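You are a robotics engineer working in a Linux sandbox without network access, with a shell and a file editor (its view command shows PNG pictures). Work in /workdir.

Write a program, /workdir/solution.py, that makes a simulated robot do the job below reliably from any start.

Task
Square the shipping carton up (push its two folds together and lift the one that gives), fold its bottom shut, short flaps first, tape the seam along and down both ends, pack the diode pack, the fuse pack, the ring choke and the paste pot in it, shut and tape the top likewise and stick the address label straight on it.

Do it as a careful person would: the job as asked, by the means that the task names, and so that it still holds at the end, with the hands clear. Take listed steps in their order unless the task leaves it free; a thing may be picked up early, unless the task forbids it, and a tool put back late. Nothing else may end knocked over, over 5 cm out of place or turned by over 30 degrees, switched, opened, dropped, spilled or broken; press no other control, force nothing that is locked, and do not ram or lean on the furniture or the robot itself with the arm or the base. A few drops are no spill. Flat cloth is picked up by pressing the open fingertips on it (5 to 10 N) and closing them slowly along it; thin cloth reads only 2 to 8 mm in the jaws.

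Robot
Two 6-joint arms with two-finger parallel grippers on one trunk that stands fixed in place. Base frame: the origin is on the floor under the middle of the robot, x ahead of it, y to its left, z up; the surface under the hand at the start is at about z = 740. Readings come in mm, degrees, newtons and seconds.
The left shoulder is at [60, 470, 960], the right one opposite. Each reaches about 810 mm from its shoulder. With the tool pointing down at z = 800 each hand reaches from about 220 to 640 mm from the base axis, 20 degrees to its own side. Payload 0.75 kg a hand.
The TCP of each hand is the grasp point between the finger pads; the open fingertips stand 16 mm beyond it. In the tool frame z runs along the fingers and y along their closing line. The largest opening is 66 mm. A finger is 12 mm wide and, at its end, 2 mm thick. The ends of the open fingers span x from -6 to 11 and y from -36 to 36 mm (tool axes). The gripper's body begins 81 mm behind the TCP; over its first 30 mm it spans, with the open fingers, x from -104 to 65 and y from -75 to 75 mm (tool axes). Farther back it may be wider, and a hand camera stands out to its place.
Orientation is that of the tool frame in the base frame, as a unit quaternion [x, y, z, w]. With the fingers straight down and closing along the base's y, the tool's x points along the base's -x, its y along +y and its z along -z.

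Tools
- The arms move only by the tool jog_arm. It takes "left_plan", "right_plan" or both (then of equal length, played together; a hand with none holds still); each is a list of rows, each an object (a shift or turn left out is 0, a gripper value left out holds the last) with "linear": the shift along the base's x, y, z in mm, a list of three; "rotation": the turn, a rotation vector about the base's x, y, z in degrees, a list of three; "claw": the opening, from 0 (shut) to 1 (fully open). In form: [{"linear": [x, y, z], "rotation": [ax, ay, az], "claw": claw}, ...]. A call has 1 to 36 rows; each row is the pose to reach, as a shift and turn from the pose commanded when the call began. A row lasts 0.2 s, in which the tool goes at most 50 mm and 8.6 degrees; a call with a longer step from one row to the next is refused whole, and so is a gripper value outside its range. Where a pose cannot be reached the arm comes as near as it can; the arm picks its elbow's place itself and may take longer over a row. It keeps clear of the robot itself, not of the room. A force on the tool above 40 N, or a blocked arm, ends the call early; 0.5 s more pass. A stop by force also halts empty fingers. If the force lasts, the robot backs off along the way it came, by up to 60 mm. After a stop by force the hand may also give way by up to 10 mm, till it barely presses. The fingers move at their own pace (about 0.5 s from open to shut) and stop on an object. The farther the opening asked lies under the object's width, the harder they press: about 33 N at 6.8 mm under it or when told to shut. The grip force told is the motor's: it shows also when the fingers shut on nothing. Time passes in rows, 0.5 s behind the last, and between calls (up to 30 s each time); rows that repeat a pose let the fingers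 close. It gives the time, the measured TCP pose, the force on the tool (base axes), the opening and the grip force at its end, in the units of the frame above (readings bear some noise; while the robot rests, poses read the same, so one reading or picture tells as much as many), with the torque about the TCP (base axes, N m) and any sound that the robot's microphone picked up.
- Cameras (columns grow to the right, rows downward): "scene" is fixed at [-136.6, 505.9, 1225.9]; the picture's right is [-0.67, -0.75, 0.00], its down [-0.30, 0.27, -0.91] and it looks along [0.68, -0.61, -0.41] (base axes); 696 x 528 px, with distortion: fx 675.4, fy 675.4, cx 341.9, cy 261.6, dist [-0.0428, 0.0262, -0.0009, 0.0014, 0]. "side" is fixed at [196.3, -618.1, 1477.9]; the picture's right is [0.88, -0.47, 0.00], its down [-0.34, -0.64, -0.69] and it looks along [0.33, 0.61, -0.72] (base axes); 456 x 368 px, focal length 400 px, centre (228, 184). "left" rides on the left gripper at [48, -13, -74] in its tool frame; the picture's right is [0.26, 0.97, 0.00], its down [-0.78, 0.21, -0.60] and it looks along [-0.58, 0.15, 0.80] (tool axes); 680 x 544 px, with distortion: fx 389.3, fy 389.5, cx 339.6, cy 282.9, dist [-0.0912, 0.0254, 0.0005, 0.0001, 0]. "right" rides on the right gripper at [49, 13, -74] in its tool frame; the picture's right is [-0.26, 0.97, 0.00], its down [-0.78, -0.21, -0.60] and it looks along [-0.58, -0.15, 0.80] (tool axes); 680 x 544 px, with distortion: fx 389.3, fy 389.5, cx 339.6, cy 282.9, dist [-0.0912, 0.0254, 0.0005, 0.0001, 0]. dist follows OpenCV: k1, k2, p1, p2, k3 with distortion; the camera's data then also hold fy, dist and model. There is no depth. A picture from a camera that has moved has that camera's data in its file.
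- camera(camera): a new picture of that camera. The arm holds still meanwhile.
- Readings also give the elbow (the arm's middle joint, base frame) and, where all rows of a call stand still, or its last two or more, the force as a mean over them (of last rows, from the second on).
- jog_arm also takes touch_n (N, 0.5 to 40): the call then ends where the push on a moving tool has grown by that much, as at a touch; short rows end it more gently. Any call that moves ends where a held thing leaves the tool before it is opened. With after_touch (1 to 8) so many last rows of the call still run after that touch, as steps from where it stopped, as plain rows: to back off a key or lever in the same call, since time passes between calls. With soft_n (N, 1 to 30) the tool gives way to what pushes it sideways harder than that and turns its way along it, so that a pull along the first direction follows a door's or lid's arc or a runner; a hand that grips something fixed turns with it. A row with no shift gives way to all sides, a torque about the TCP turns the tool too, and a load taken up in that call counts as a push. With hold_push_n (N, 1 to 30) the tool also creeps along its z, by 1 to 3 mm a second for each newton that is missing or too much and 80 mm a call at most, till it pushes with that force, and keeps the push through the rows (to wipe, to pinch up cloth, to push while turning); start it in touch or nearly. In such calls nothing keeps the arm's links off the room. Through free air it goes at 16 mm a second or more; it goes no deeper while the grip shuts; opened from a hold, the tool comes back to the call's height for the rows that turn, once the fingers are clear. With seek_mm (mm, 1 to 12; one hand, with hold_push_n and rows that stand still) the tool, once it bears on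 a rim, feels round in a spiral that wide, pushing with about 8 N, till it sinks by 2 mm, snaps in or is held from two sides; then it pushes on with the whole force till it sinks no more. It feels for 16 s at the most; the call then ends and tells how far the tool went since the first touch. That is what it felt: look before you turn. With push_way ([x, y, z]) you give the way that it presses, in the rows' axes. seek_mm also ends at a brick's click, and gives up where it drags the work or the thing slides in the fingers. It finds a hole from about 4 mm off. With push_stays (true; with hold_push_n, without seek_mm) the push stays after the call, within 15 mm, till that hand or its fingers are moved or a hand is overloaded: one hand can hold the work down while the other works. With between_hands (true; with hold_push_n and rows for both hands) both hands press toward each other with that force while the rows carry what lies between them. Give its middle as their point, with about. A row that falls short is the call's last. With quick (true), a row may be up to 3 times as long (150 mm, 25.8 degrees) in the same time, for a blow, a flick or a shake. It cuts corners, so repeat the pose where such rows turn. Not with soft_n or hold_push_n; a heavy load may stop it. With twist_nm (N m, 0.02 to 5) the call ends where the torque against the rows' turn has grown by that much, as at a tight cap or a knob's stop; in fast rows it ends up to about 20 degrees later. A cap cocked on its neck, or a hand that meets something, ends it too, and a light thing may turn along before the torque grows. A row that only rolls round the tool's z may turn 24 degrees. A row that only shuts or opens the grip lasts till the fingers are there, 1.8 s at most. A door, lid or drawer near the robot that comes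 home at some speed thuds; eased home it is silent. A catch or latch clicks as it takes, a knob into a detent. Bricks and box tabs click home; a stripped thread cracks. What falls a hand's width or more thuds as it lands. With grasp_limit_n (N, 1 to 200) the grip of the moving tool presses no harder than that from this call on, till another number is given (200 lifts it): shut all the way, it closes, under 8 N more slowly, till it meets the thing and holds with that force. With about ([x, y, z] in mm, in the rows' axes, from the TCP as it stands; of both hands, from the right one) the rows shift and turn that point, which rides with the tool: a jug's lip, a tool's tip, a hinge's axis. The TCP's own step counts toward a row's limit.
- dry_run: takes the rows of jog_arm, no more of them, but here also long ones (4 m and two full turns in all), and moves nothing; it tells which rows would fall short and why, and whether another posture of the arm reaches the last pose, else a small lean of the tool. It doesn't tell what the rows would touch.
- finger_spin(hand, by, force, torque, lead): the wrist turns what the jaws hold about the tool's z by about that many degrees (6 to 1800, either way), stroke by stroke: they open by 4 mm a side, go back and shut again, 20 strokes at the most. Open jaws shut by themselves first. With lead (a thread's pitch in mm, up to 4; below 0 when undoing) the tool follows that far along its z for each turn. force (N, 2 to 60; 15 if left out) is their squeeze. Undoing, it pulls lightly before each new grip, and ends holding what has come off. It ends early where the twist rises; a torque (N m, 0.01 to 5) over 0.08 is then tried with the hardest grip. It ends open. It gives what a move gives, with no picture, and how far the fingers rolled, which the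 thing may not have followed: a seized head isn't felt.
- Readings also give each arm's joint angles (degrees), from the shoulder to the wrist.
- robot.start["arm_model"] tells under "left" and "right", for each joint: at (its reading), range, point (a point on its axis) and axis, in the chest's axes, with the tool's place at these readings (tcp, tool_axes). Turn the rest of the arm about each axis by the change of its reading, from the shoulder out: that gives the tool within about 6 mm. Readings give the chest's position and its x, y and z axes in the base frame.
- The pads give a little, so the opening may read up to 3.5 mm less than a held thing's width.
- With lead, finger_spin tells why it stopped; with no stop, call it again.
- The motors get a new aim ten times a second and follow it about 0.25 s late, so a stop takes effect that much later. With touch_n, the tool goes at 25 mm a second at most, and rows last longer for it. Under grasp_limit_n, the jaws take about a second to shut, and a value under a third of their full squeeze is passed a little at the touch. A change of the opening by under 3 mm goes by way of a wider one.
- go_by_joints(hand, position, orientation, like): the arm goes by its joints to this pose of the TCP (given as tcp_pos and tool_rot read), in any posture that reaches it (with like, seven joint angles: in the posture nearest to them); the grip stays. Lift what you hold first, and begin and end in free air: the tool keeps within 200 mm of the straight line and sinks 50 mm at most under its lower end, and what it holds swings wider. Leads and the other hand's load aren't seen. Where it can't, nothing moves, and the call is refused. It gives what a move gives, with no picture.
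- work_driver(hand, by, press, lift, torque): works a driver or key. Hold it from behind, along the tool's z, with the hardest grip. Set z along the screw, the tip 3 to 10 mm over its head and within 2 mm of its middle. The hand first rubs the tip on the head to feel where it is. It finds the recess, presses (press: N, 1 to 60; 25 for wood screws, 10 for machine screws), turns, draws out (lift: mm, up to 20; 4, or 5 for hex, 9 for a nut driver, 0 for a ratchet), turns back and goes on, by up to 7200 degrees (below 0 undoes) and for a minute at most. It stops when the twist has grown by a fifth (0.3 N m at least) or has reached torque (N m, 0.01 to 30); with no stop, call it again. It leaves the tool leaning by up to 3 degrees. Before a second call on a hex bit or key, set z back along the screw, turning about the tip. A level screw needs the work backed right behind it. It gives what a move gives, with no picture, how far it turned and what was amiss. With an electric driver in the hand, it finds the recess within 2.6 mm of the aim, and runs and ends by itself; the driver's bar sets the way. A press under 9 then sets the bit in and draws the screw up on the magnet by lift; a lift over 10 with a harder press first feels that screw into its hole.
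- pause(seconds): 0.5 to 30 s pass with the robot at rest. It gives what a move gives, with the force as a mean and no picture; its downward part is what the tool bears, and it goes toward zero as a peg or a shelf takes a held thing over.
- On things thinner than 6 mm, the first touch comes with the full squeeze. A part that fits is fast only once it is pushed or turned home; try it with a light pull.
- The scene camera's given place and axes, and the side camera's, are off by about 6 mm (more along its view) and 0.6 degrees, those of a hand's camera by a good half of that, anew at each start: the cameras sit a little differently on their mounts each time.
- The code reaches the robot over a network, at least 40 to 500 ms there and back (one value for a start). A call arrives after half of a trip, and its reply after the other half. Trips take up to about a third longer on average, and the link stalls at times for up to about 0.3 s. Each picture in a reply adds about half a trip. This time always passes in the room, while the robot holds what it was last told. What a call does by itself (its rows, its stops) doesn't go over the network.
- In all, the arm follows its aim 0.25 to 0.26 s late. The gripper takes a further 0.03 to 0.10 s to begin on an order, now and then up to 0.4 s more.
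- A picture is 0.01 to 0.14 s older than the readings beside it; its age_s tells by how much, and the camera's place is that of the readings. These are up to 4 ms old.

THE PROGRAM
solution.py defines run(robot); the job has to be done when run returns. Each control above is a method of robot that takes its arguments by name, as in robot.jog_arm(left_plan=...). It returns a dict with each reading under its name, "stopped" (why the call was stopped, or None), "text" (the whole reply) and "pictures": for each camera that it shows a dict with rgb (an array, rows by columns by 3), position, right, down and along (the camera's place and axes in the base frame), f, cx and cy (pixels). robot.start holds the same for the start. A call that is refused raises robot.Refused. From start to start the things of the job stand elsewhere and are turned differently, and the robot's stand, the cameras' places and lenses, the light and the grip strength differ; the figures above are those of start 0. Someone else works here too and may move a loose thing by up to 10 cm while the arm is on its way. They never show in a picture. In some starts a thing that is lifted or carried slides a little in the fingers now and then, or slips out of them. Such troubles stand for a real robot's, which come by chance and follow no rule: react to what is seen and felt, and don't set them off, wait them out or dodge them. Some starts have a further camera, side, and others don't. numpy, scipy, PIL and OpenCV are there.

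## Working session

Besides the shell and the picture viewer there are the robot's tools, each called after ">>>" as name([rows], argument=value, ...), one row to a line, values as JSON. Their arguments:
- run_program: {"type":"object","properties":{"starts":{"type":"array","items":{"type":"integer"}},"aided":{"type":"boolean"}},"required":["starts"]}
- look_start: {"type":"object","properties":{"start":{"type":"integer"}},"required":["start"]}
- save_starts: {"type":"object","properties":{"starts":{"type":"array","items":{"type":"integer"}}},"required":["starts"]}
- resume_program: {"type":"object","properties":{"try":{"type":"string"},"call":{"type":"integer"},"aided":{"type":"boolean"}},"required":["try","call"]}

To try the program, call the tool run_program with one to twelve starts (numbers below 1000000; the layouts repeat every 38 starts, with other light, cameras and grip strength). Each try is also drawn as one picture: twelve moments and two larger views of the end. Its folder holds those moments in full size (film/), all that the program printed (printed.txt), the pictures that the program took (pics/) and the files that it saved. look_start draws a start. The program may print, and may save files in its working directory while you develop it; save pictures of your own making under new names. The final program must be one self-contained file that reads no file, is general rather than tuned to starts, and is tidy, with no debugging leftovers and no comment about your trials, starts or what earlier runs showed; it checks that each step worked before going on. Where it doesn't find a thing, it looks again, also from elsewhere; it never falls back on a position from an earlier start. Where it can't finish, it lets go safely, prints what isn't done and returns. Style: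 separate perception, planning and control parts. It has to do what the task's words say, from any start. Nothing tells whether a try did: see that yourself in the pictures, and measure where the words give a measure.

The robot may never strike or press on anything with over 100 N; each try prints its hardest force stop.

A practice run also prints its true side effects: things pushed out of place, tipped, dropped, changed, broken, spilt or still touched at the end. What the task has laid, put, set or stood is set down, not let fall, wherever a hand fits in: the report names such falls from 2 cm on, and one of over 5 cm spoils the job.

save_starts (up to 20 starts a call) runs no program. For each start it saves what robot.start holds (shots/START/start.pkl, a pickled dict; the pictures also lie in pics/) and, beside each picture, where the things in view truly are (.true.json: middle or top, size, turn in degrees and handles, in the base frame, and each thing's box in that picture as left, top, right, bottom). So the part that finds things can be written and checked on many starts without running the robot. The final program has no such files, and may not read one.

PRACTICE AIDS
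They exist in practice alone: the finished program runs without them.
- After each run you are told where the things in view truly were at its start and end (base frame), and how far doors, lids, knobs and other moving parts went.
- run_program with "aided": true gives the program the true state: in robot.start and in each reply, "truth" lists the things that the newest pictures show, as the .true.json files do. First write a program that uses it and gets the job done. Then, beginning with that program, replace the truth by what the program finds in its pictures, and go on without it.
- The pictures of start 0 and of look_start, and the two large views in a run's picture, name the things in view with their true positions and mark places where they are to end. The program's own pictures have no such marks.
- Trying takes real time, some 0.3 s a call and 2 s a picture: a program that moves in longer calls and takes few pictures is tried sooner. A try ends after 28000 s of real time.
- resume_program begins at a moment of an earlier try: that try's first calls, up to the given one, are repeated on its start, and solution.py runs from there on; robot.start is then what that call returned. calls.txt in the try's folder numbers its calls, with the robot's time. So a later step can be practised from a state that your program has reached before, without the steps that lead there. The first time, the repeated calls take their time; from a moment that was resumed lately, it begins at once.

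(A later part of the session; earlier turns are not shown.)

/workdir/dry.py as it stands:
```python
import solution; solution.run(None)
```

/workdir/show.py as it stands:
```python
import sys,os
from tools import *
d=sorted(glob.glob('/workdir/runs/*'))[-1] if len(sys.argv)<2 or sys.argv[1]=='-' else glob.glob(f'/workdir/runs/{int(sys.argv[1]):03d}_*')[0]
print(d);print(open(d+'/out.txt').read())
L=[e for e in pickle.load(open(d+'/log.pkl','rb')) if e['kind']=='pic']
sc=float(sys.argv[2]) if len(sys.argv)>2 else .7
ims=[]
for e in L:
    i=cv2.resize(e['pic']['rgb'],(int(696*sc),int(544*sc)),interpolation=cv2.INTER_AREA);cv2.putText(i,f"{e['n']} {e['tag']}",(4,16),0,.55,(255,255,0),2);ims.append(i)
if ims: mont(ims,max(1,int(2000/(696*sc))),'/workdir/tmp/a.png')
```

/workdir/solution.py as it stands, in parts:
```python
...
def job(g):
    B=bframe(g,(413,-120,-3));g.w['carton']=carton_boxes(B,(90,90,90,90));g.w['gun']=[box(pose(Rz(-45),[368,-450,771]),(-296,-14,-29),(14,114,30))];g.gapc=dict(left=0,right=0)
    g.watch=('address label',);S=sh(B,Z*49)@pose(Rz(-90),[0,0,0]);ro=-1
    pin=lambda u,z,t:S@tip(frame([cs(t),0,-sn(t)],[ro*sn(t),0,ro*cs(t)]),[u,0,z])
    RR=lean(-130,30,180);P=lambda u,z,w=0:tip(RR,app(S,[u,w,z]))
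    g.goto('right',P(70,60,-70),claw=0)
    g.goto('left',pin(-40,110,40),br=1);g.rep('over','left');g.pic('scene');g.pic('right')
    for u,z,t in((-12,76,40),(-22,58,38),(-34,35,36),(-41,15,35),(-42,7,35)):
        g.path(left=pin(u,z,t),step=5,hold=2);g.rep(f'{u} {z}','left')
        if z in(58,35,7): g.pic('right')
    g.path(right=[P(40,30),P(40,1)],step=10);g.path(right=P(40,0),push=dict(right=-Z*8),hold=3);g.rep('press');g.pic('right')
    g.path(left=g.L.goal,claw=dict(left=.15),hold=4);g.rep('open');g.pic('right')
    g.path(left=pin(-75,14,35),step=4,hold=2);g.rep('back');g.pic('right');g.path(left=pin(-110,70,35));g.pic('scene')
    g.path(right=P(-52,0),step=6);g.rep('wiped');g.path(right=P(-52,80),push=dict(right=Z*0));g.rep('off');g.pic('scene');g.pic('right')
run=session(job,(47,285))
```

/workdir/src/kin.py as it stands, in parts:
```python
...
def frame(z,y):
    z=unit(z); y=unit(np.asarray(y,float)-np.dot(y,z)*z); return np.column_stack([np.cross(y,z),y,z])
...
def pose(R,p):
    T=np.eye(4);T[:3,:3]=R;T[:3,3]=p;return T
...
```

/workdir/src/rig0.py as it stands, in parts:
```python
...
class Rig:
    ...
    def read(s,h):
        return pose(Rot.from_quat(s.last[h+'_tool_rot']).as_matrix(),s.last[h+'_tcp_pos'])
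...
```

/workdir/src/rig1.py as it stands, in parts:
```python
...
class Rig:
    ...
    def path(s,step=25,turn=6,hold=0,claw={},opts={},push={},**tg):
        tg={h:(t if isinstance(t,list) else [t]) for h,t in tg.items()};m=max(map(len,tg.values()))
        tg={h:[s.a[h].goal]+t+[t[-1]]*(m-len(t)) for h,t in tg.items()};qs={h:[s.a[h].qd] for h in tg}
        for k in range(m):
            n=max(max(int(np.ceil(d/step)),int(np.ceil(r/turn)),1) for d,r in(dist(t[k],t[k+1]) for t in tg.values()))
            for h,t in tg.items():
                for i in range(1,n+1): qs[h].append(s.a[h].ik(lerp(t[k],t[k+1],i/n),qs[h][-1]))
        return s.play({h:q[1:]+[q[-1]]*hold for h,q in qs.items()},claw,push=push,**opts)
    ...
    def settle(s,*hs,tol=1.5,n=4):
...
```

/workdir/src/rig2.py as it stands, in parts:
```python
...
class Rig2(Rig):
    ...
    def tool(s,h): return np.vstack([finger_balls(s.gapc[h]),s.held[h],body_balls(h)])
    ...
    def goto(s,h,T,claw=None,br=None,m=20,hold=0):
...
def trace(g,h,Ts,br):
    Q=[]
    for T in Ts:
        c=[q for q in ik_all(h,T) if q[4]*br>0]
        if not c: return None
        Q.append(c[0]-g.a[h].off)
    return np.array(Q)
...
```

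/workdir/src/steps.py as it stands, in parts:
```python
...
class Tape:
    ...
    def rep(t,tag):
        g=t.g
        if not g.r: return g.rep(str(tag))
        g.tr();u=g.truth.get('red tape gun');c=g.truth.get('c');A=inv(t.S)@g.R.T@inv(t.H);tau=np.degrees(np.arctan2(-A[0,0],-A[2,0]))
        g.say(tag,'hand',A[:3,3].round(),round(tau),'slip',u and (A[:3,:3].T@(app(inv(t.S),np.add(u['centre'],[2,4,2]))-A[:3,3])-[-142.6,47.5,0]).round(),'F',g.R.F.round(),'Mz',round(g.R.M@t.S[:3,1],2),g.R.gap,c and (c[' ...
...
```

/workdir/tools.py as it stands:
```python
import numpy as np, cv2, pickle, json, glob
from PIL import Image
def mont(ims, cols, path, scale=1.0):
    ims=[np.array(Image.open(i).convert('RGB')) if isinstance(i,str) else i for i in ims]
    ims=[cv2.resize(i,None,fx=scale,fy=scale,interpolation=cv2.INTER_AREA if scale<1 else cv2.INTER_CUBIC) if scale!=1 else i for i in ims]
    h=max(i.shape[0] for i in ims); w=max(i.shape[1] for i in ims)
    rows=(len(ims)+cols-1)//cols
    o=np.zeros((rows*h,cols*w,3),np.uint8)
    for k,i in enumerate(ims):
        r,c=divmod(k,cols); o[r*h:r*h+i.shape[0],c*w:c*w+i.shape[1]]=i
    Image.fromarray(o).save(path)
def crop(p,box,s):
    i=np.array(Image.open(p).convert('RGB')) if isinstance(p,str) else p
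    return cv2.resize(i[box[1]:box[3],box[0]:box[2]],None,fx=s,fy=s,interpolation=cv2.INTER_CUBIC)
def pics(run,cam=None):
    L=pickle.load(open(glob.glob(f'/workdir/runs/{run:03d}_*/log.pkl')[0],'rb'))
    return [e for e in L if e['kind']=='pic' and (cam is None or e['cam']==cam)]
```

View /workdir/tmp/a.png

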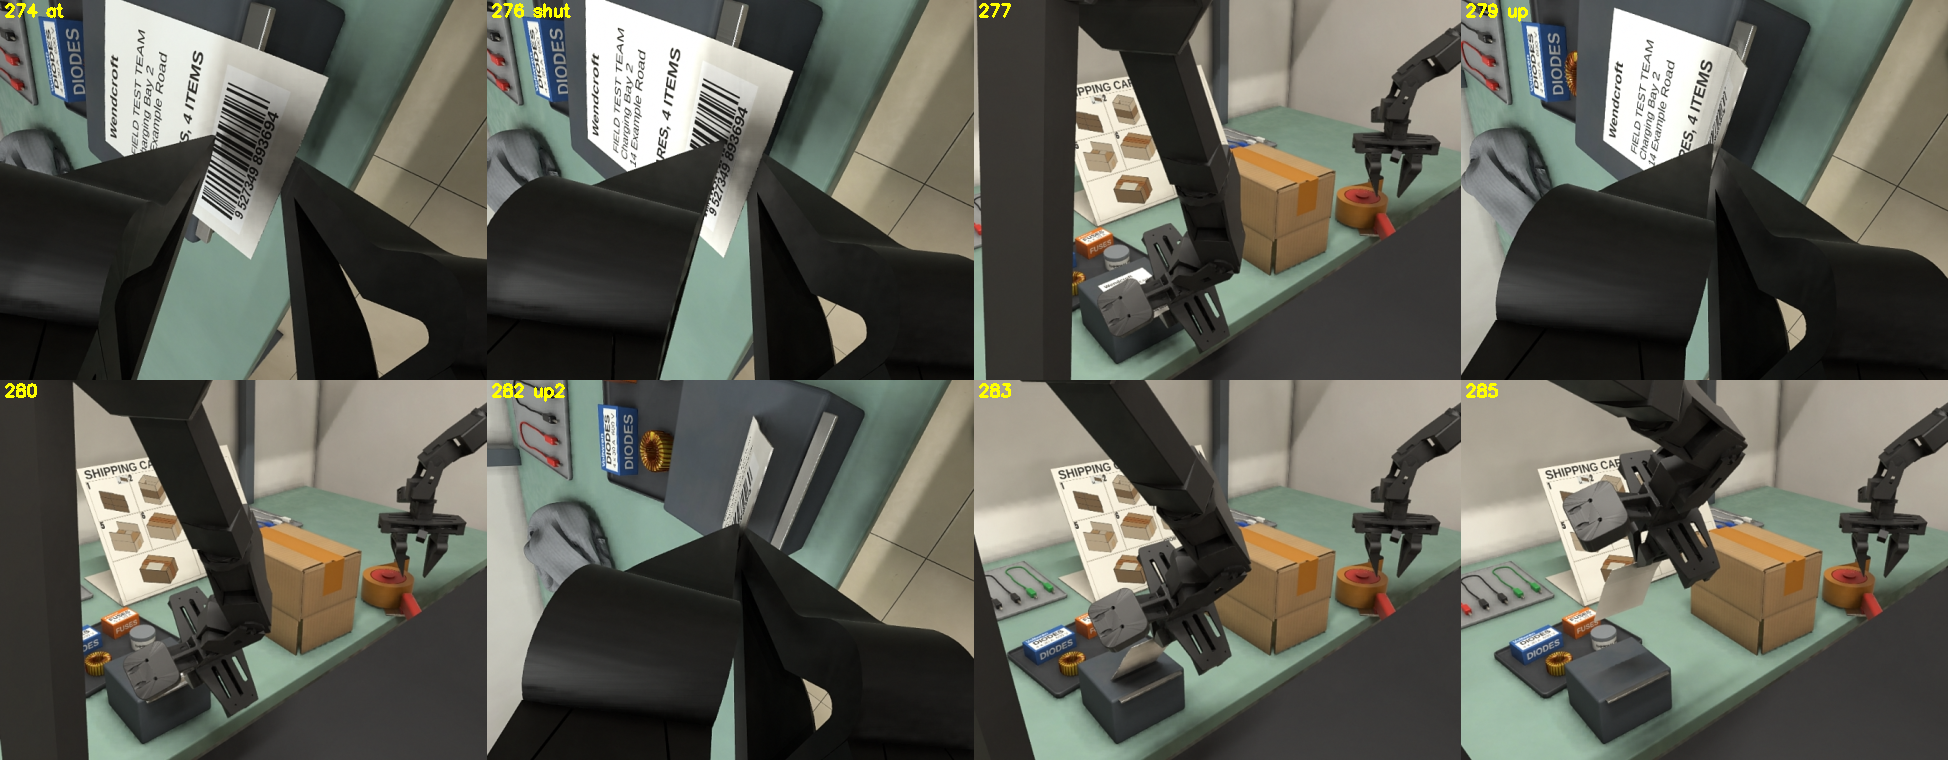

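```bash
cd /workdir; echo "else: mont([np.zeros((8,8,3),np.uint8)],1,'/workdir/tmp/a.png')" >> show.py; python3 - <<'E'
s=open('solution.py').read()
s=s.replace("Rz(-90),[0,0,0])","Rz(-50),[0,0,0])").replace("ro=-1","ro=1").replace("(47,285)","(46,265)")
s=s.replace("    RR=lean","""    L=pose(Rz(-2),[284,221,816]);t=50;g.w['feeder']=[box(pose(Rz(-93),[372,217,742]),(-60,-60,0),(60,59,75))]
    pk=lambda d:L@tip(frame([cs(t),0,-sn(t)],[ro*sn(t),0,ro*cs(t)]),[15-d*cs(t),0,3+d*sn(t)])
    g.goto('left',pk(40),claw=.4,br=1);g.path(left=pk(0),step=6);g.settle('left');g.path(left=g.L.goal,claw=dict(left=0),hold=4);g.rep('shut','left')
    g.path(left=[sh(g.L.goal,[-5,0,20]),sh(g.L.goal,[0,0,80]),sh(g.L.goal,[0,0,200])],step=10)
    RR=lean""")
open('solution.py','w').write(s)
E
python3 dry.py
```

```text
265 settle 0 [array([0., 0.])]
265 shut [ 69.  11. 139. -74.  35.  42.]
265 over [ 63.  27.  72. -13.  30. -72.]
265 -12 76 [ 62.  34.  66. -12.  28. -72.]
265 -22 58 [ 63.  32.  74. -17.  21. -66.]
265 -34 35 [ 63.  31.  82. -29.  13. -55.]
265 -41 15 [ 63.  31.  87. -45.   8. -38.]
265 WARN left margin 38 q5 8 jump 3 [ 63.  32.  87. -47.   8. -36.] [ 63.  32.  87. -50.   8. -33.]
265 -42 7 [ 63.  32.  87. -50.   8. -33.]
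265 press [ 63.  32.  87. -50.   8. -33.] [ 38.  13. 105.   9.  35. -21.]
265 WARN left margin 38 q5 8 jump 0 [ 63.  32.  87. -50.   8. -33.] [ 63.  32.  87. -50.   8. -33.]
265 open [ 63.  32.  87. -50.   8. -33.] [ 38.  13. 105.   9.  35. -21.]
265 WARN left margin 39 q5 7 jump 2 [ 63.  31.  88. -52.   7. -31.] [ 64.  26.  96. -67.   7. -15.]
265 back [ 64.  26.  96. -67.   7. -15.] [ 38.  13. 105.   9.  35. -21.]
265 WARN left margin 48 q5 7 jump 9 [ 64.  22.  98. -59.   7. -24.] [ 65.  15. 101. -44.  10. -38.]
265 wiped [ 65.  15. 101. -44.  10. -38.] [ 51.  15. 103.  -4.  34.   1.]
265 off [ 65.  15. 101. -44.  10. -38.] [51. 10. 94. -3. 48.  0.]
```

```bash
cd /workdir; sed -i "s/Rz(-50),\[0,0,0\])/Rz(-72),[0,0,0])/" solution.py; python3 dry.py | grep -v '\] \[ ' | head; python3 dry.py | grep -c WARN
```

```text
265 settle 0 [array([0., 0.])]
265 shut [ 69.  11. 139. -74.  35.  42.]
265 over [  54.   28.   69.   29.   36. -126.]
265 -12 76 [  55.   35.   64.   28.   34. -125.]
265 -22 58 [  54.   34.   72.   36.   27. -134.]
265 -34 35 [  54.   33.   80.   50.   22. -149.]
265 -41 15 [  53.   33.   84.   62.   19. -161.]
265 -42 7 [  53.   33.   85.   65.   18. -164.]
265 wiped [  49.   17.   98. -119.  -27.   18.] [50. 18. 98. -3. 36. -1.]
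265 off [  49.   17.   98. -119.  -27.   18.] [50. 13. 89. -3. 50. -1.]
1
```

>>> resume_program(try="046_start0", call=265, aided=true)

```text
start 0: the program ran to its end; ended at 649 s after 30 calls; force stops 0; side effects: none; picture: runs/049_start0/film.png
truly, at the start (base frame, mm): shipping carton middle [476.0, -103.0, 742.0], turned -80.0 degrees; diode pack middle [593.0, 246.0, 759.0], turned -83.0 degrees; shipping carton inside top [437.0, -110.0, 813.0], turned -80.0 degrees; fuse pack middle [604.0, 150.0, 760.0], turned -83.0 degrees; ring choke middle [517.0, 240.0, 756.0], turned -83.0 degrees; paste pot middle [528.0, 146.0, 760.0], turned -83.0 degrees; address label middle [344.0, 214.0, 815.0], turned -93.0 degrees; label feeder middle [370.0, 213.0, 777.0], turned -93.0 degrees; shipping carton left bottom flap middle [395.0, -87.0, 748.0], turned to 0.0 degrees (shut 90.0, open 0.0); shipping carton front bottom flap middle [396.0, -117.0, 742.0], turned to 0.0 degrees (shut 90.0, open 0.0); shipping carton left wall middle [471.0, -74.0, 748.0], turned to 2.0 degrees (shut 90.0, open 0.0); shipping carton back bottom flap middle [419.0, -255.0, 751.0], turned to 0.0 degrees (shut 90.0, open 0.0); goods tray middle [560.0, 200.0, 746.0], turned -83.0 degrees; shipping carton left top flap middle [548.0, -61.0, 748.0], turned to 0.0 degrees (shut 90.0, open 0.0); shipping carton right bottom flap middle [428.0, -284.0, 744.0], turned to -0.0 degrees (shut 90.0, open 0.0); shipping carton back wall middle [499.0, -241.0, 751.0], turned to 178.0 degrees (shut 90.0, open 0.0)
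truly, at the end (base frame, mm): shipping carton middle [388.0, -110.0, 856.0], turned -3.0 degrees; diode pack middle [593.0, 246.0, 759.0], turned -83.0 degrees; shipping carton inside top [392.0, -38.0, 896.0], turned -3.0 degrees; fuse pack middle [604.0, 150.0, 760.0], turned -83.0 degrees; ring choke middle [517.0, 240.0, 756.0], turned -83.0 degrees; paste pot middle [528.0, 146.0, 760.0], turned -83.0 degrees; address label middle [397.0, -43.0, 905.0], turned -164.0 degrees; shipping carton back bottom flap middle [400.0, -3.0, 902.0], turned to 90.1 degrees (shut 90.0, open 0.0); shipping carton left bottom flap middle [329.0, -36.0, 898.0], turned to 89.8 degrees (shut 90.0, open 0.0); shipping carton front bottom flap middle [390.0, -74.0, 902.0], turned to 90.1 degrees (shut 90.0, open 0.0); shipping carton right bottom flap middle [461.0, -41.0, 898.0], turned to 89.8 degrees (shut 90.0, open 0.0); shipping carton back wall middle [402.0, 33.0, 856.0], turned to 92.8 degrees (shut 90.0, open 0.0); shipping carton left wall middle [293.0, -32.0, 856.0], turned to 87.2 degrees (shut 90.0, open 0.0); shipping carton right wall middle [497.0, -44.0, 856.0], turned to 87.2 degrees (shut 90.0, open 0.0); shipping carton back top flap middle [402.0, 32.0, 775.0], turned to 1.5 degrees (shut 90.0, open 0.0); shipping carton left top flap middle [293.0, -32.0, 779.0], turned to 0.0 degrees (shut 90.0, open 0.0)
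truly, parts that move: shipping carton left bottom flap turns from 90 (shut) to 0 (open) degrees: 0 at the start, 0 to 89.9 on the way, 89.8 at the end; shipping carton front bottom flap turns from 90 (shut) to 0 (open) degrees: 0 at the start, 0 to 90.2 on the way, 90.1 at the end; shipping carton left wall turns from 90 (shut) to 0 (open) degrees: 2 at the start, 2 to 87.2 on the way, 87.2 at the end; shipping carton back bottom flap turns from 90 (shut) to 0 (open) degrees: 0 at the start, 0 to 90.2 on the way, 90.1 at the end; shipping carton left top flap turns from 90 (shut) to 0 (open) degrees: 0 at the start, 0 to 0 on the way, 0 at the end; shipping carton right bottom flap turns from 90 (shut) to 0 (open) degrees: -0 at the start, -0 to 89.9 on the way, 89.8 at the end; shipping carton back wall turns from 90 (shut) to 0 (open) degrees: 178 at the start, 92.8 to 178 on the way, 92.8 at the end; shipping carton back top flap turns from 90 (shut) to 0 (open) degrees: -0.9 at the start, -0.9 to 1.5 on the way, 1.5 at the end
```

```bash
cd /workdir; python3 show.py - .7 | sed 's/bbf=.*address/address/'
```

```text
/workdir/runs/049_start0
268 settle 1 [array([1.5, 0.2])]
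269 shut | l e[-1 -4  4] F[-11   8  15] gap5 address label[346.0, 213.0, 822.0]y-91.0t0
272 over | l e[ 0  0 -2] F[-7 10 -1] gap0 address label[413.0, -115.0, 981.0]y-164.0t49
275 -12 76 | l e[ 1 -1  2] F[-7 10  1] gap0 address label[420.0, -142.0, 950.0]y-164.0t51
276 -22 58 | l e[ 1  0 -4] F[ 10 -12  -1] gap0 address label[419.0, -140.0, 936.0]y-164.0t34
278 -34 35 | l e[ 1  0 -4] F[ 10 -11  -4] gap0 address label[418.0, -133.0, 924.0]y-164.0t19
280 -41 15 | l e[ 1 -1 -1] F[ 1 -1  3] gap0 address label[417.0, -128.0, 915.0]y-164.0t1
281 -42 7 | l e[ 2 -2  6] F[0 0 8] gap0 address label[417.0, -129.0, 915.0]y-164.0t1
284 press | l e[ 3 -2  5] F[-1  2  7] gap0 | r e[2 0 1] F[-1 -1 15] gap0 address label[417.0, -128.0, 914.0]y-164.0t0
286 open | l e[ 2  0 -1] F[-1  1  3] gap10 | r e[2 0 1] F[-3 -2 11] gap0 address label[417.0, -126.0, 909.0]y-164.0t0
287 WARN left margin 2 q5 18 jump 179 [  53.   33.   86.   66.   18. -166.] [  51.   28.   93. -108.  -23.    6.]
288 back | l e[-16  -3  -4] F[  8 -11  -5] gap10 | r e[2 0 1] F[-3 -2 11] gap0 address label[417.0, -125.0, 906.0]y-164.0t0
292 wiped | l e[-15  -1  -5] F[ 7 -8 -3] gap10 | r e[11 -9  1] F[-3 -7 10] gap0 address label[403.0, -44.0, 905.0]y-164.0t0
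293 off | l e[-15  -1  -5] F[ 6 -6 -3] gap10 | r e[-1 -1 -3] F[ 1  2 -5] gap0 address label[397.0, -43.0, 905.0]y-164.0t0
```

View /workdir/tmp/a.png

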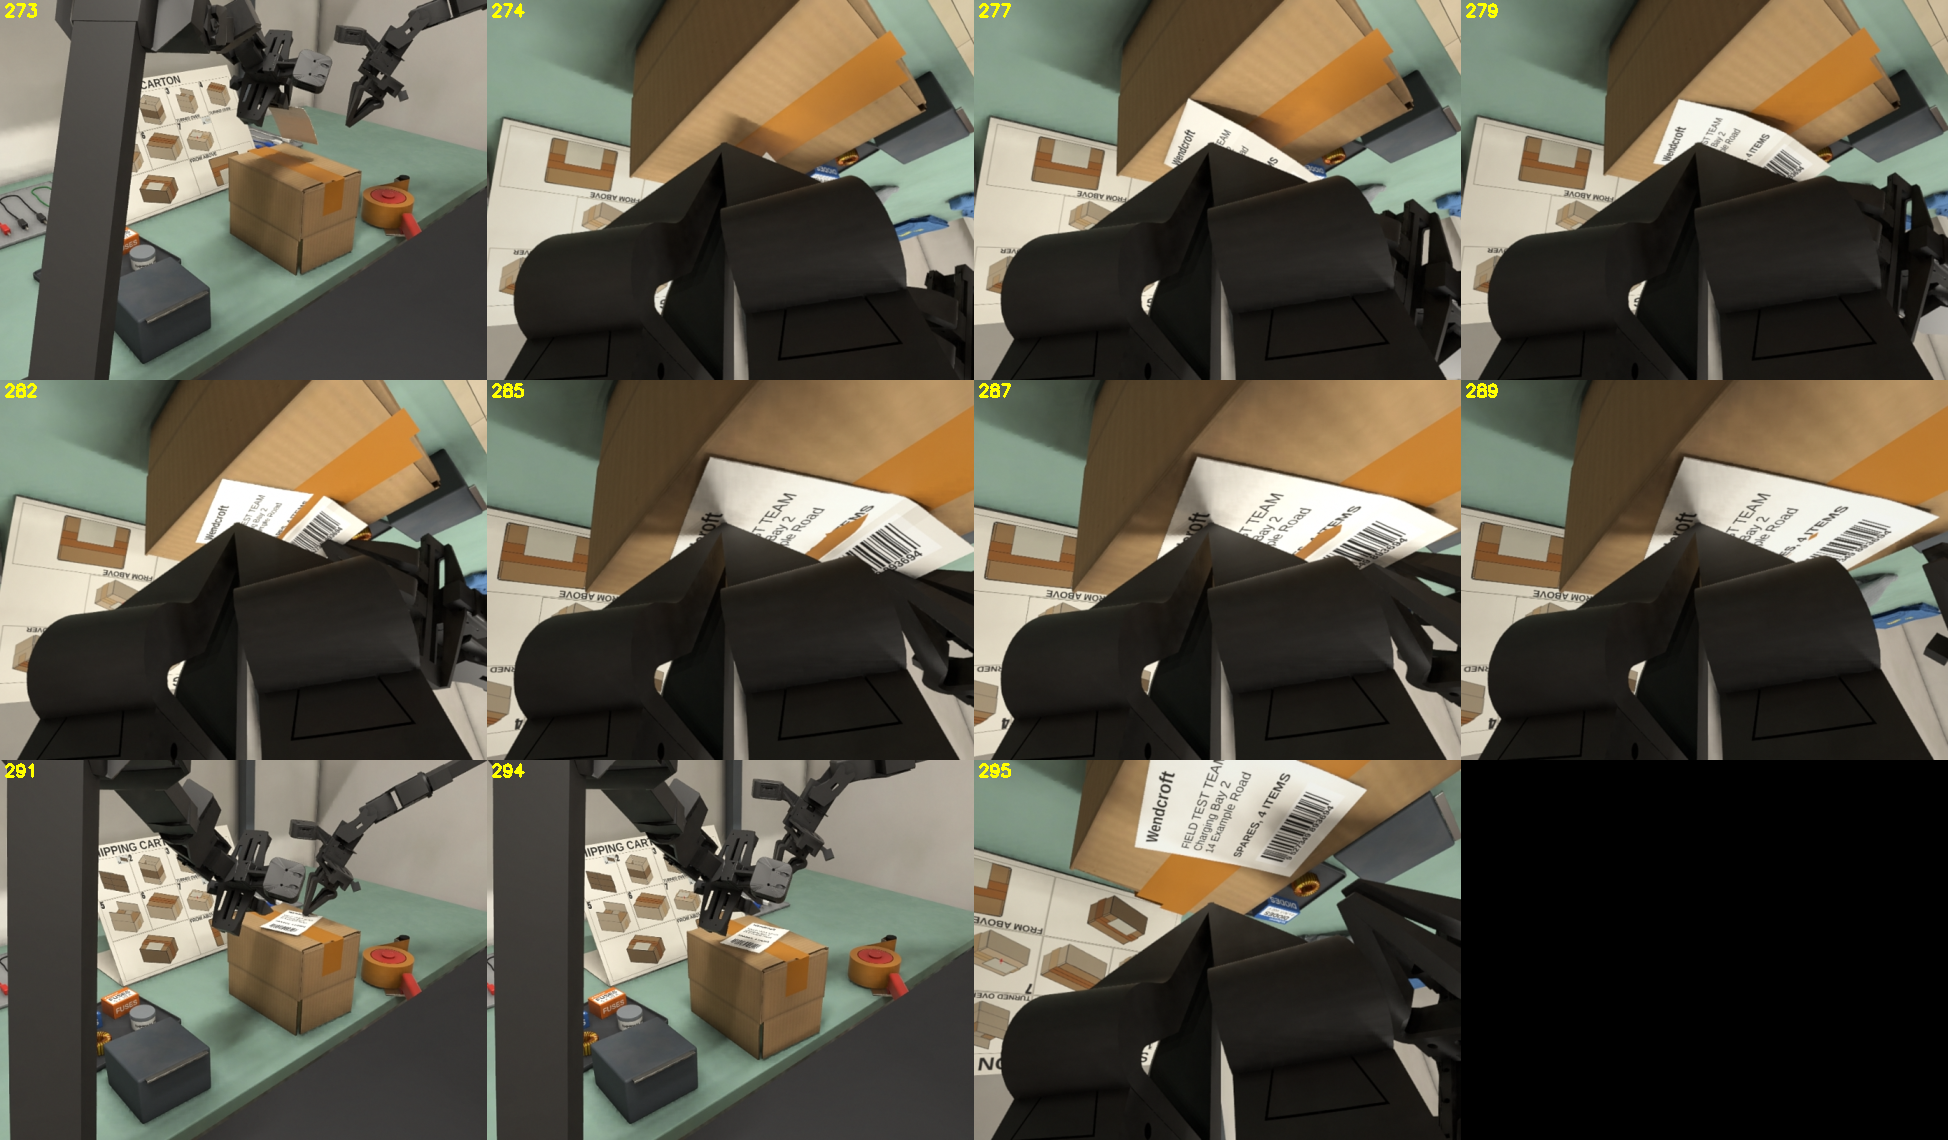

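```bash
cd /workdir
python3 - <<'E'
import pickle,numpy as np,json
L=pickle.load(open('/workdir/tmp/layouts.pkl','rb'))
for s,T in L.items():
    st=pickle.load(open(f'/workdir/shots/{s}/start.pkl','rb'))
    o=[]
    for n in('shipping carton','label feeder','diode pack','fuse pack','ring choke','paste pot'):
        t=T.get(n)
        if not t: o.append('-');continue
        c=np.array(t['centre']);d=c[:2]-[60,470]
        o.append(f"{c[0]:.0f},{c[1]:.0f},{t['yaw']:.0f}"+(f" z{t['foot_top_z'][0]:.0f}" if n[0]=='s' else '')+(f" d{np.hypot(*d):.0f}" if n[0] in 'dfrp' else ''))
    print(s,' | '.join(o),'L',np.round(st['left_tcp_pos']).astype(int),'R',np.round(st['right_tcp_pos']).astype(int))
E
cat ba4.py | head -70
```

```text
0 476,-103,-80 z740 | 370,213,-93 | 593,246,-83 d578 | 604,150,-83 d631 | 517,240,-83 d512 | 528,146,-83 d569 L [ 307  175 1060] R [ 281  -65 1065]
1 465,-10,-76 z740 | 357,206,-91 | 597,307,-83 d561 | 609,210,-83 d607 | 521,300,-83 d491 | 533,206,-83 d542 L [ 431  375 1051] R [ 286  -39 1050]
2 407,-47,-84 z740 | 366,182,-99 | 514,213,87 d522 | 519,310,87 d486 | 590,207,87 d592 | 594,302,87 d560 L [ 345  236 1028] R [ 348  -56 1016]
3 477,-161,-126 z740 | - | 688,153,179 d703 | 591,155,179 d617 | 692,229,179 d676 | 597,231,179 d588 L [ 315  159 1074] R [ 372 -186  990]
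4 447,-115,-86 z740 | 348,170,-84 | 558,207,-90 d563 | 558,110,-90 d614 | 482,210,-90 d496 | 482,115,-90 d551 L [356 217 982] R [ 265 -116 1077]
5 502,-166,-112 z740 | 418,90,-84 | 646,193,-86 d648 | 653,96,-86 d701 | 570,191,-86 d581 | 577,96,-86 d638 L [ 331  711 1024] R [ 266 -112 1064]
6 537,-134,-103 z740 | 379,95,-79 | 612,157,-95 d635 | 604,61,-95 d681 | 537,167,-95 d565 | 528,72,-95 d614 L [ 325  138 1005] R [ 372 -189 1018]
7 467,-67,-88 z740 | 369,219,-92 | 575,209,100 d577 | 558,305,100 d525 | 650,219,100 d641 | 634,313,100 d595 L [ 418  286 1004] R [ 281  -63 1068]
8 478,-12,-83 z740 | 382,238,-88 | 597,344,-81 d552 | 612,248,-81 d595 | 522,335,-81 d481 | 536,241,-81 d528 L [449 345 999] R [349 -43 978]
9 477,-53,-90 z740 | 378,259,-92 | 532,250,-2 d521 | 629,246,-2 d612 | 525,174,-2 d551 | 620,170,-2 d635 L [441 316 997] R [ 333 -116 1015]
10 518,-53,-160 z740 | 386,240,-76 | 608,257,-90 d588 | 608,160,-90 d630 | 532,260,-90 d517 | 532,165,-90 d562 L [ 362  208 1003] R [ 274  -89 1074]
11 450,-51,-82 z740 | - | 609,203,98 d610 | 596,299,98 d563 | 685,210,98 d677 | 672,304,98 d634 L [ 351  226 1080] R [345 -71 981]
12 466,-124,-104 z740 | 363,133,-88 | 608,157,-90 d631 | 608,60,-90 d684 | 532,160,-90 d565 | 532,65,-90 d622 L [ 267  112 1074] R [ 321 -145 1002]
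13 528,-190,-93 z740 | 375,84,-72 | 629,85,165 d687 | 535,109,165 d597 | 651,157,165 d669 | 559,182,165 d576 L [ 341  700 1065] R [ 318 -152 1023]
14 471,-92,-98 z740 | 376,207,-83 | 602,240,-90 d589 | 602,143,-90 d633 | 526,243,-90 d518 | 526,148,-90 d566 L [ 400  280 1025] R [ 283  -56 1069]
15 - | - | 632,81,-160 d692 | 541,48,-160 d640 | 610,154,-160 d634 | 520,122,-160 d577 L [355 679 974] R [ 407 -258 1023]
16 497,-196,-110 z740 | 390,50,-90 | 552,144,15 d590 | 645,169,15 d658 | 568,69,15 d647 | 660,94,15 d708 L [344 694 985] R [ 378 -176 1004]
17 501,-147,-95 z740 | 400,110,-95 | 608,207,-90 d608 | 608,110,-90 d656 | 532,210,-90 d539 | 532,115,-90 d591 L [ 367  200 1003] R [ 337 -105 1042]
18 465,-71,-81 z740 | 368,156,-90 | 621,198,100 d623 | 604,293,100 d572 | 696,208,100 d688 | 680,302,100 d642 L [ 338  246 1045] R [ 283  -53 1041]
19 492,-42,-90 z740 | 379,155,-82 | 608,257,-90 d588 | 608,160,-90 d630 | 532,260,-90 d517 | 532,165,-90 d562 L [ 315  160 1061] R [340 -93 988]
20 455,-115,-90 z740 | - | 646,143,161 d671 | 555,175,161 d576 | 674,214,161 d665 | 584,245,161 d570 L [ 308  735 1041] R [ 326 -134 1004]
21 458,-82,-81 z740 | 383,195,-76 | 631,118,180 d671 | 534,118,180 d590 | 635,194,180 d638 | 539,194,180 d553 L [ 363  205 1026] R [ 278  -73 1039]
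22 459,-131,-106 z740 | 373,98,-101 | 608,157,-90 d631 | 608,60,-90 d684 | 532,160,-90 d565 | 532,65,-90 d622 L [ 336  107 1049] R [ 366 -201 1024]
23 488,-82,-78 z740 | 423,133,-95 | 605,228,-2 d596 | 702,225,-2 d687 | 600,152,-2 d627 | 695,149,-2 d712 L [ 358  214 1022] R [344 -78 990]
24 459,-164,-104 z740 | 383,59,-67 | 628,91,175 d683 | 531,100,175 d599 | 637,167,175 d652 | 543,175,175 d566 L [ 335  706 1013] R [ 387 -154  972]
25 455,-60,-87 z740 | 374,149,-93 | 538,130,94 d587 | 532,227,94 d531 | 614,132,94 d649 | 608,227,94 d599 L [ 390  220 1017] R [ 395 -132  971]
26 451,-78,-68 z740 | 388,236,-102 | 622,212,178 d618 | 525,215,178 d530 | 627,288,178 d595 | 532,290,178 d505 L [ 367  199 1042] R [ 284  -49 1059]
27 388,-102,-59 z740 | 353,149,-76 | 620,235,-86 d607 | 627,138,-86 d657 | 544,233,-86 d539 | 551,138,-86 d593 L [ 314  163 1073] R [ 272  -95 1063]
28 430,-131,-82 z740 | 399,98,-96 | 564,170,82 d587 | 577,266,82 d556 | 639,157,82 d658 | 652,251,82 d631 L [ 311  732 1037] R [ 327 -133 1035]
29 477,-68,-77 z740 | 383,140,-115 | 608,207,-90 d608 | 608,110,-90 d656 | 532,210,-90 d539 | 532,115,-90 d591 L [444 275 990] R [ 328 -129 1030]
30 393,-150,-76 z740 | 364,121,-114 | 541,217,-8 d543 | 637,204,-8 d635 | 527,143,-8 d570 | 621,129,-8 d657 L [ 323  720 1052] R [ 275  -87 1078]
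31 397,-101,-93 z740 | 340,200,-90 | 513,246,2 d505 | 610,249,2 d593 | 512,169,2 d543 | 607,173,2 d622 L [ 356  218 1050] R [344 -70 995]
32 432,-132,-101 z740 | 386,126,-89 | 608,157,-90 d631 | 608,60,-90 d684 | 532,160,-90 d565 | 532,65,-90 d622 L [ 336  109 1012] R [ 272  -98 1076]
33 458,-36,-75 z740 | 384,207,-65 | 608,257,-90 d588 | 608,160,-90 d630 | 532,260,-90 d517 | 532,165,-90 d562 L [ 366  200 1028] R [343 -80 971]
34 498,-49,-99 z740 | 386,221,-61 | 668,223,-170 d656 | 573,206,-170 d577 | 658,298,-170 d622 | 564,282,-170 d538 L [ 358  217 1054] R [349 -48 987]
35 383,-111,-97 z740 | - | 640,234,-96 d626 | 631,137,-96 d661 | 565,244,-96 d553 | 556,149,-96 d591 L [ 304  737 1011] R [ 341  -89 1024]
36 405,-115,-90 z740 | 340,150,-90 | 558,207,-90 d563 | 558,110,-90 d614 | 482,210,-90 d496 | 482,115,-90 d551 L [ 270  103 1072] R [ 323 -142 1055]
37 405,-115,-90 z740 | 340,150,-90 | 558,207,-90 d563 | 558,110,-90 d614 | 482,210,-90 d496 | 482,115,-90 d551 L [360 211 995] R [ 273  -93 1077]
import sys; sys.path.insert(0,'src')
from cam0 import *
from scipy.optimize import least_squares
np.set_printoptions(precision=2)
D=pickle.load(open('tmp/ba2.pkl','rb'))
F,pts,obs,Ts,masks=pickle.load(open('tmp/ba1.pkl','rb'))
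c0=np.array([740,-110,880.])
sig=np.r_[[100]*7,np.tile([.3,.3,.3,3,3,3,.3,.3,.3,3,3,3],2)]
def world(x,Tc):
    G=pose(np.eye(3),c0)@pose(rv(x[:3]),x[3:6])@pose(np.eye(3),-c0);Tm=Tc.copy();Tm[:3,3]=c0+(Tm[:3,3]-c0)*(1+x[6]/100);return G@Tm
def f(x):
    o=[]
    for h,q,Tr,C,Tc,rep in D:
        p=x[7:].reshape(2,-1)[0 if h=='left' else 1]
        T=fk(h,ik(h,Tr,q)+p[:6])@C@pose(rv(p[6:9]),p[9:12]);Tm=world(x,Tc)
        o.append(np.r_[T[:3,3]-Tm[:3,3],rotvec(T[:3,:3]@Tm[:3,:3].T)*7]/.3)
    return np.r_[np.ravel(o),x/sig]
r=least_squares(f,np.zeros(31),loss='soft_l1');x=r.x
print(np.sqrt(np.diag(np.linalg.inv(r.jac.T@r.jac))))
cal={}
for h,p in zip(('left','right'),x[7:].reshape(2,-1)):
    C=[d[3] for d in D if d[0]==h];C=pose(Rot.from_matrix([c[:3,:3] for c in C]).mean().as_matrix(),np.mean([c[:3,3] for c in C],0))
    cal[h]=(p[:6],C@pose(rv(p[6:9]),p[9:12]));print(h,p);print(C.round(4).tolist())
cal['scene']=world(x,Ts[0]);cal['side']=world(x,Ts[1]);print(world(x,F),cal['scene'])
pickle.dump(cal,open('tmp/cal0.pkl','wb'))
```

```bash
mkdir -p /workdir/prog; cd /workdir/prog; cat > a_geometry.py <<'E'
"""Squares a flat carton, tapes its bottom, packs four goods, tapes the top and labels it.

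The parts, in order: geometry and kinematics, models of the things, perception, planning,
control, and the job itself. Lengths are in mm, angles in degrees, forces in newtons.
"""
import itertools
from dataclasses import dataclass, field, replace

import cv2
import numpy as np
from scipy.spatial.transform import Rotation


class Trouble(Exception):
    """A step did not go as it should."""


# ======================================================================================
# Geometry and kinematics
# ======================================================================================

X, Y, Z = np.eye(3)
WORLD = np.eye(4)


def sin(angle):
    return np.sin(np.radians(angle))


def cos(angle):
    return np.cos(np.radians(angle))


def atan2(y, x):
    return np.degrees(np.arctan2(y, x))


def wrap(angle, period=360):
    """The angle brought into the period around zero."""
    return (angle + period / 2) % period - period / 2


def unit(vector):
    return np.asarray(vector, float) / np.linalg.norm(vector)


def heading(azimuth):
    return np.array([cos(azimuth), sin(azimuth), 0.0])


def turn(axis, angle):
    """Rotation matrix, or stack of them, about the axis 0, 1 or 2."""
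    angle = np.asarray(angle, float)
    i, j = (axis + 1) % 3, (axis + 2) % 3
    matrix = np.zeros(angle.shape + (3, 3))
    matrix[..., axis, axis] = 1
    matrix[..., i, i] = matrix[..., j, j] = cos(angle)
    matrix[..., j, i] = sin(angle)
    matrix[..., i, j] = -matrix[..., j, i]
    return matrix


def rot_x(angle):
    return turn(0, angle)


def rot_y(angle):
    return turn(1, angle)


def rot_z(angle):
    return turn(2, angle)


def from_rotvec(vector):
    return cv2.Rodrigues(np.radians(np.asarray(vector, float)))[0]


def to_rotvec(matrix):
    return Rotation.from_matrix(matrix).as_rotvec(degrees=True)


def axes_from(z, x):
    """Rotation with the given z axis and with its x axis as near to x as can be."""
    z = unit(z)
    x = unit(x - np.dot(x, z) * z)
    return np.column_stack([x, np.cross(z, x), z])


def leaning(azimuth, lean, roll):
    """Tool axes: fingers down, the wrist leaning toward the azimuth; at roll 0 the camera is below."""
    return rot_z(azimuth) @ rot_y(lean) @ np.diag([1.0, -1.0, -1.0]) @ rot_z(roll)


def pose(rotation=None, position=(0, 0, 0)):
    matrix = np.eye(4)
    if rotation is not None:
        matrix[:3, :3] = rotation
    matrix[:3, 3] = position
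    return matrix


def flat_pose(x, y, z, yaw):
    return pose(rot_z(yaw), (x, y, z))


def yaw_of(frame):
    return atan2(frame[1, 0], frame[0, 0])


def inverse(frame):
    return pose(frame[:3, :3].T, -frame[:3, :3].T @ frame[:3, 3])


def apply(frame, points):
    return np.asarray(points, float) @ frame[:3, :3].T + frame[:3, 3]


def shifted(frame, shift):
    return pose(frame[:3, :3], frame[:3, 3] + shift)


def backed(tool, length):
    """The tool's pose drawn back along its fingers."""
    return shifted(tool, -length * tool[:3, 2])


def blend(start, end, share):
    rotation = from_rotvec(share * to_rotvec(end[:3, :3] @ start[:3, :3].T)) @ start[:3, :3]
    return pose(rotation, start[:3, 3] + share * (end[:3, 3] - start[:3, 3]))


def apart(a, b):
    """Distance and angle between two poses."""
    cosine = (np.trace(a[:3, :3].T @ b[:3, :3]) - 1) / 2
    return np.linalg.norm(a[:3, 3] - b[:3, 3]), np.degrees(np.arccos(np.clip(cosine, -1, 1)))


HANDS = ('left', 'right')
OTHER = {'left': 'right', 'right': 'left'}
SIDE = {'left': -1, 'right': 1}
SHOULDER = {'left': np.array([60.0, 470, 960]), 'right': np.array([60.0, -470, 960])}
UPPER_ARM = np.array([59.55, 0, 300])
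FOREARM, WRIST_TO_TCP, FULL_GAP = 300.0, 199.75, 66.0
JOINT_LOW = np.array([-175, -104, 2, -175, 0, -175.0])    # the wrist is kept on one side of its singularity
JOINT_HIGH = np.array([175, 70, 178, 175, 126, 175.0])
FINGERTIP = np.array([3, 0, 16.0])


def links(hand, joints):
    """Rotations behind each joint, the elbow and the wrist, for one posture or a stack of them."""
    joints = np.asarray(joints, float)
    rotations, rotation = [], np.eye(3)
    for k, axis in enumerate((2, 1, 1, 2, 1, 2)):
        rotation = rotation @ turn(axis, joints[..., k] * (SIDE[hand] if axis == 2 else 1))
        rotations.append(rotation)
    elbow = SHOULDER[hand] + rotations[1] @ UPPER_ARM
    return rotations, elbow, elbow + FOREARM * rotations[2][..., 2]


def forward(hand, joints):
    rotations, _, wrist = links(hand, joints)
    return pose(rotations[5], wrist + WRIST_TO_TCP * rotations[5][:, 2])


def joint_axes(hand, joints):
    """A point on each joint's axis, the axes' directions, and the TCP."""
    r, elbow, wrist = links(hand, joints)
    side = SIDE[hand]
    points = np.array([SHOULDER[hand], SHOULDER[hand], elbow, wrist, wrist, wrist])
    axes = np.array([side * r[0][:, 2], r[1][:, 1], r[2][:, 1], side * r[3][:, 2], r[4][:, 1], side * r[5][:, 2]])
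    return points, axes, wrist + WRIST_TO_TCP * r[5][:, 2]


def jacobian(hand, joints):
    """The TCP's motion, in metres and radians, for a radian of each joint."""
    points, axes, tcp = joint_axes(hand, joints)
    return np.vstack([np.cross(axes, tcp - points).T / 1000, axes.T])


def postures(hand, tools):
    """Joint angles for a stack of tool poses; rows of NaN where a pose is out of reach."""
    tools = np.asarray(tools, float)
    wrist = tools[..., :3, 3] - WRIST_TO_TCP * tools[..., :3, 2] - SHOULDER[hand]
    upper, crook = np.linalg.norm(UPPER_ARM), atan2(UPPER_ARM[0], UPPER_ARM[2])
    cosine = ((wrist ** 2).sum(-1) - upper ** 2 - FOREARM ** 2) / (2 * upper * FOREARM)
    bend = np.degrees(np.arccos(np.where(np.abs(cosine) <= 1, cosine, np.nan)))
    swing = atan2(wrist[..., 1], wrist[..., 0])
    pitch = (atan2(np.hypot(wrist[..., 0], wrist[..., 1]), wrist[..., 2])
             - atan2(FOREARM * sin(bend), upper + FOREARM * cos(bend)))
    m = np.swapaxes(rot_z(swing) @ rot_y(pitch + bend), -1, -2) @ tools[..., :3, :3]
    side = SIDE[hand]
    return np.stack([side * swing, pitch - crook, bend + crook, side * atan2(m[..., 1, 2], m[..., 0, 2]),
                     np.degrees(np.arccos(np.clip(m[..., 2, 2], -1, 1))),
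                     side * atan2(m[..., 2, 1], -m[..., 2, 0])], -1)


def with_tip_at(rotation, point, tip=FINGERTIP):
    """Tool pose that puts a point of the fingers on a point in the room."""
    return pose(rotation, point - rotation @ np.asarray(tip, float))


def touching(rotation, point, normal, gap=0.0):
    """Tool pose whose foremost fingertip corner lies in the face through point with that normal."""
    local = rotation.T @ normal
    lead = 5 * abs(local[0]) + (gap / 2 + 2) * abs(local[1])
    return with_tip_at(rotation, point + lead * normal)
E
cd /workdir; cat > tmp/design.py <<'E'
import sys;sys.path.insert(0,'/workdir/prog')
from a_geometry import *
np.set_printoptions(precision=1,suppress=True,linewidth=170)
rng=np.random.default_rng(1)
M={'left':pose([[.2565,-.776,-.5763],[.9666,.2065,.1522],[.0009,-.596,.803]],(48.5,-12.9,-73.7)),'right':pose([[-.2566,-.7761,-.5761],[.9665,-.2059,-.1531],[.0003,-.5961,.8029]],(48.3,12.6,-74.1))}
up=unit([147,0,256.]);N=np.array([-.867,0,.498])
P=np.array([[690,100,749]+up*rng.uniform(20,280)-Y*rng.uniform(20,400) for _ in range(30)]+[[rng.uniform(520,620),rng.uniform(100,250),770] for _ in range(4)]+[[rng.uniform(300,400),rng.uniform(120,200),816] for _ in range(3)])
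def motion(h,q,p,cam):
    "d(point rigid with camera/tool)/d params"
    pts,ax,_=joint_axes(h,q);T=forward(h,q)@M[h];J=np.zeros((len(p),3,24));o=12*(h=='right')
    for k in range(6): J[:,:,o+k]=np.radians(np.cross(ax[k],p-pts[k]))
    if cam:
        for k in range(3): J[:,:,o+6+k]=np.radians(np.cross(T[:3,k],p-T[:3,3]));J[:,:,o+9+k]=T[:3,k]
    return J
def info(h,q):
    T=forward(h,q)@M[h];c=apply(inverse(T),P);uv=c[:,:2]/c[:,2:]*389+[340,283];n=24+3*len(P);H=np.zeros((n,n))
    vis=(c[:,2]>100)&(uv[:,0]>15)&(uv[:,0]<665)&(uv[:,1]>15)&((uv[:,1]<170)|((np.abs(uv[:,0]-350)<115)&(uv[:,1]<530)))
    vis&=np.r_[((T[:3,3]-P[:30])@N)/np.linalg.norm(T[:3,3]-P[:30],axis=1)>cos(48),[1]*7].astype(bool)
    Jm=motion(h,q,P,True)
    for i in np.flatnonzero(vis):
        D=np.array([[1,0,-c[i,0]/c[i,2]],[0,1,-c[i,1]/c[i,2]]])*389/c[i,2]@T[:3,:3].T/(.4+c[i,2]/1000);J=np.zeros((2,n));J[:,:24]=-D@Jm[i];J[:,24+3*i:27+3*i]=D;H+=J.T@J
    return H,vis[:30].sum()
C=[]
while len(C)<700:
    h=HANDS[len(C)%2];c=np.array([rng.uniform(230,520),rng.uniform(-420,330),rng.uniform(900,1230)]);t=np.array([740,-100,830])+rng.normal(0,50,3)
    R=axes_from(t-c,rng.normal(size=3))@rot_x(-14);T=pose(R,c)@inverse(M[h]);q=postures(h,T)
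    if not(np.isfinite(q).all() and q[2]>62 and q[2]<160 and 20<q[4]<112 and abs(q[3])<120 and abs(q[5])<135 and q[1]>-60): continue
    B=apply(T,[[0,0,16],[-105,0,-120],[62,0,-90],[0,75,-97],[0,-75,-97],[0,0,-200]])
    if B[:,2].min()<905 or B[:,0].max()>575: continue
    H,n=info(h,q)
    if n>=13: C.append((h,q,H))
E=[];W=[]
for h in HANDS:
    k=0
    while k<40:
        p=np.array([rng.uniform(330,600),rng.uniform(-150,250) if h=='left' else rng.uniform(-500,-50),rng.uniform(750,900)]);T=pose(leaning(-90*SIDE[h]+rng.uniform(-60,60),rng.uniform(0,50),rng.uniform(-180,180)),p);cam=k%2
        q=postures(h,backed(T,200*cam))
        if np.isfinite(q).all(): E.append(motion(h,q,p[None],cam)[0]);W.append(np.c_[np.eye(3),np.cross(np.eye(3),p).T]);k+=1
E=np.vstack(E);W=np.vstack(W);E=E-W@np.linalg.lstsq(W,E,rcond=None)[0]
H0=np.diag(np.r_[1/np.tile([.6,.6,.6,3,3,3,.35,.35,.35,3,3,3],2)**2,np.full(3*len(P),1e-6)])
def cost(H): S=np.linalg.solve(H,np.eye(len(H))[:,:24])[:24];return np.sqrt(np.trace(E@S@E.T)/len(E)*3)
S=[]
for k in range(16):
    H=H0+sum(C[i][2] for i in S);S.append(min((i for i in range(len(C)) if C[i][0]==HANDS[k%2] and i not in S),key=lambda i:cost(H+C[i][2])));print(k,round(cost(H+C[S[-1]][2]),2),end='; ')
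S=S[:14]
for k in range(14):
    H=H0+sum(C[i][2] for j,i in enumerate(S) if j!=k);S[k]=min((i for i in range(len(C)) if C[i][0]==HANDS[k%2] and i not in S[:k]+S[k+1:]),key=lambda i:cost(H+C[i][2]))
print('\n',cost(H0+sum(C[i][2] for i in S)))
for h in HANDS:
    for i in sorted((i for i in S if C[i][0]==h),key=lambda i:C[i][1][5]): print(h,C[i][1].round().astype(int).tolist(),(forward(h,C[i][1])@M[h])[:3,3].round())
E
time python3 tmp/design.py
```

```text
0 16.64; 1 8.7; 2 5.96; 3 3.17; 4 2.24; 5 1.52; 6 1.15; 7 0.8; 8 0.65; 9 0.52; 10 0.46; 11 0.39; 12 0.36; 13 0.34; 14 0.32; 15 0.3; 
 0.2902839900451785
left [50, 34, 76, -86, 25, -122] [ 500.   20. 1066.]
left [66, 44, 76, -100, 72, -11] [ 389.   52. 1010.]
left [80, 1, 135, -90, 63, 12] [ 237.  230. 1015.]
left [29, -32, 134, 48, 27, 21] [ 249.  262. 1121.]
left [51, 32, 71, -15, 49, 25] [391.  62. 984.]
left [56, 43, 68, -72, 40, 74] [441.  11. 928.]
left [51, 16, 82, 14, 26, 121] [ 382.    6. 1160.]
right [64, 37, 84, -82, 68, -112] [ 411.  -32. 1011.]
right [65, -29, 144, -107, 35, -111] [ 234. -215. 1140.]
right [47, 29, 73, -55, 62, -12] [ 473. -184. 1049.]
right [44, -35, 154, -77, 22, 5] [ 267. -385. 1012.]
right [35, 25, 72, 10, 63, 24] [ 430. -151. 1049.]
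right [-6, 2, 111, 73, 48, 64] [ 492. -403. 1125.]
right [58, 42, 69, -65, 51, 120] [429.  10. 941.]
real	0m23.930s
user	0m30.878s
sys	0m4.806s
```

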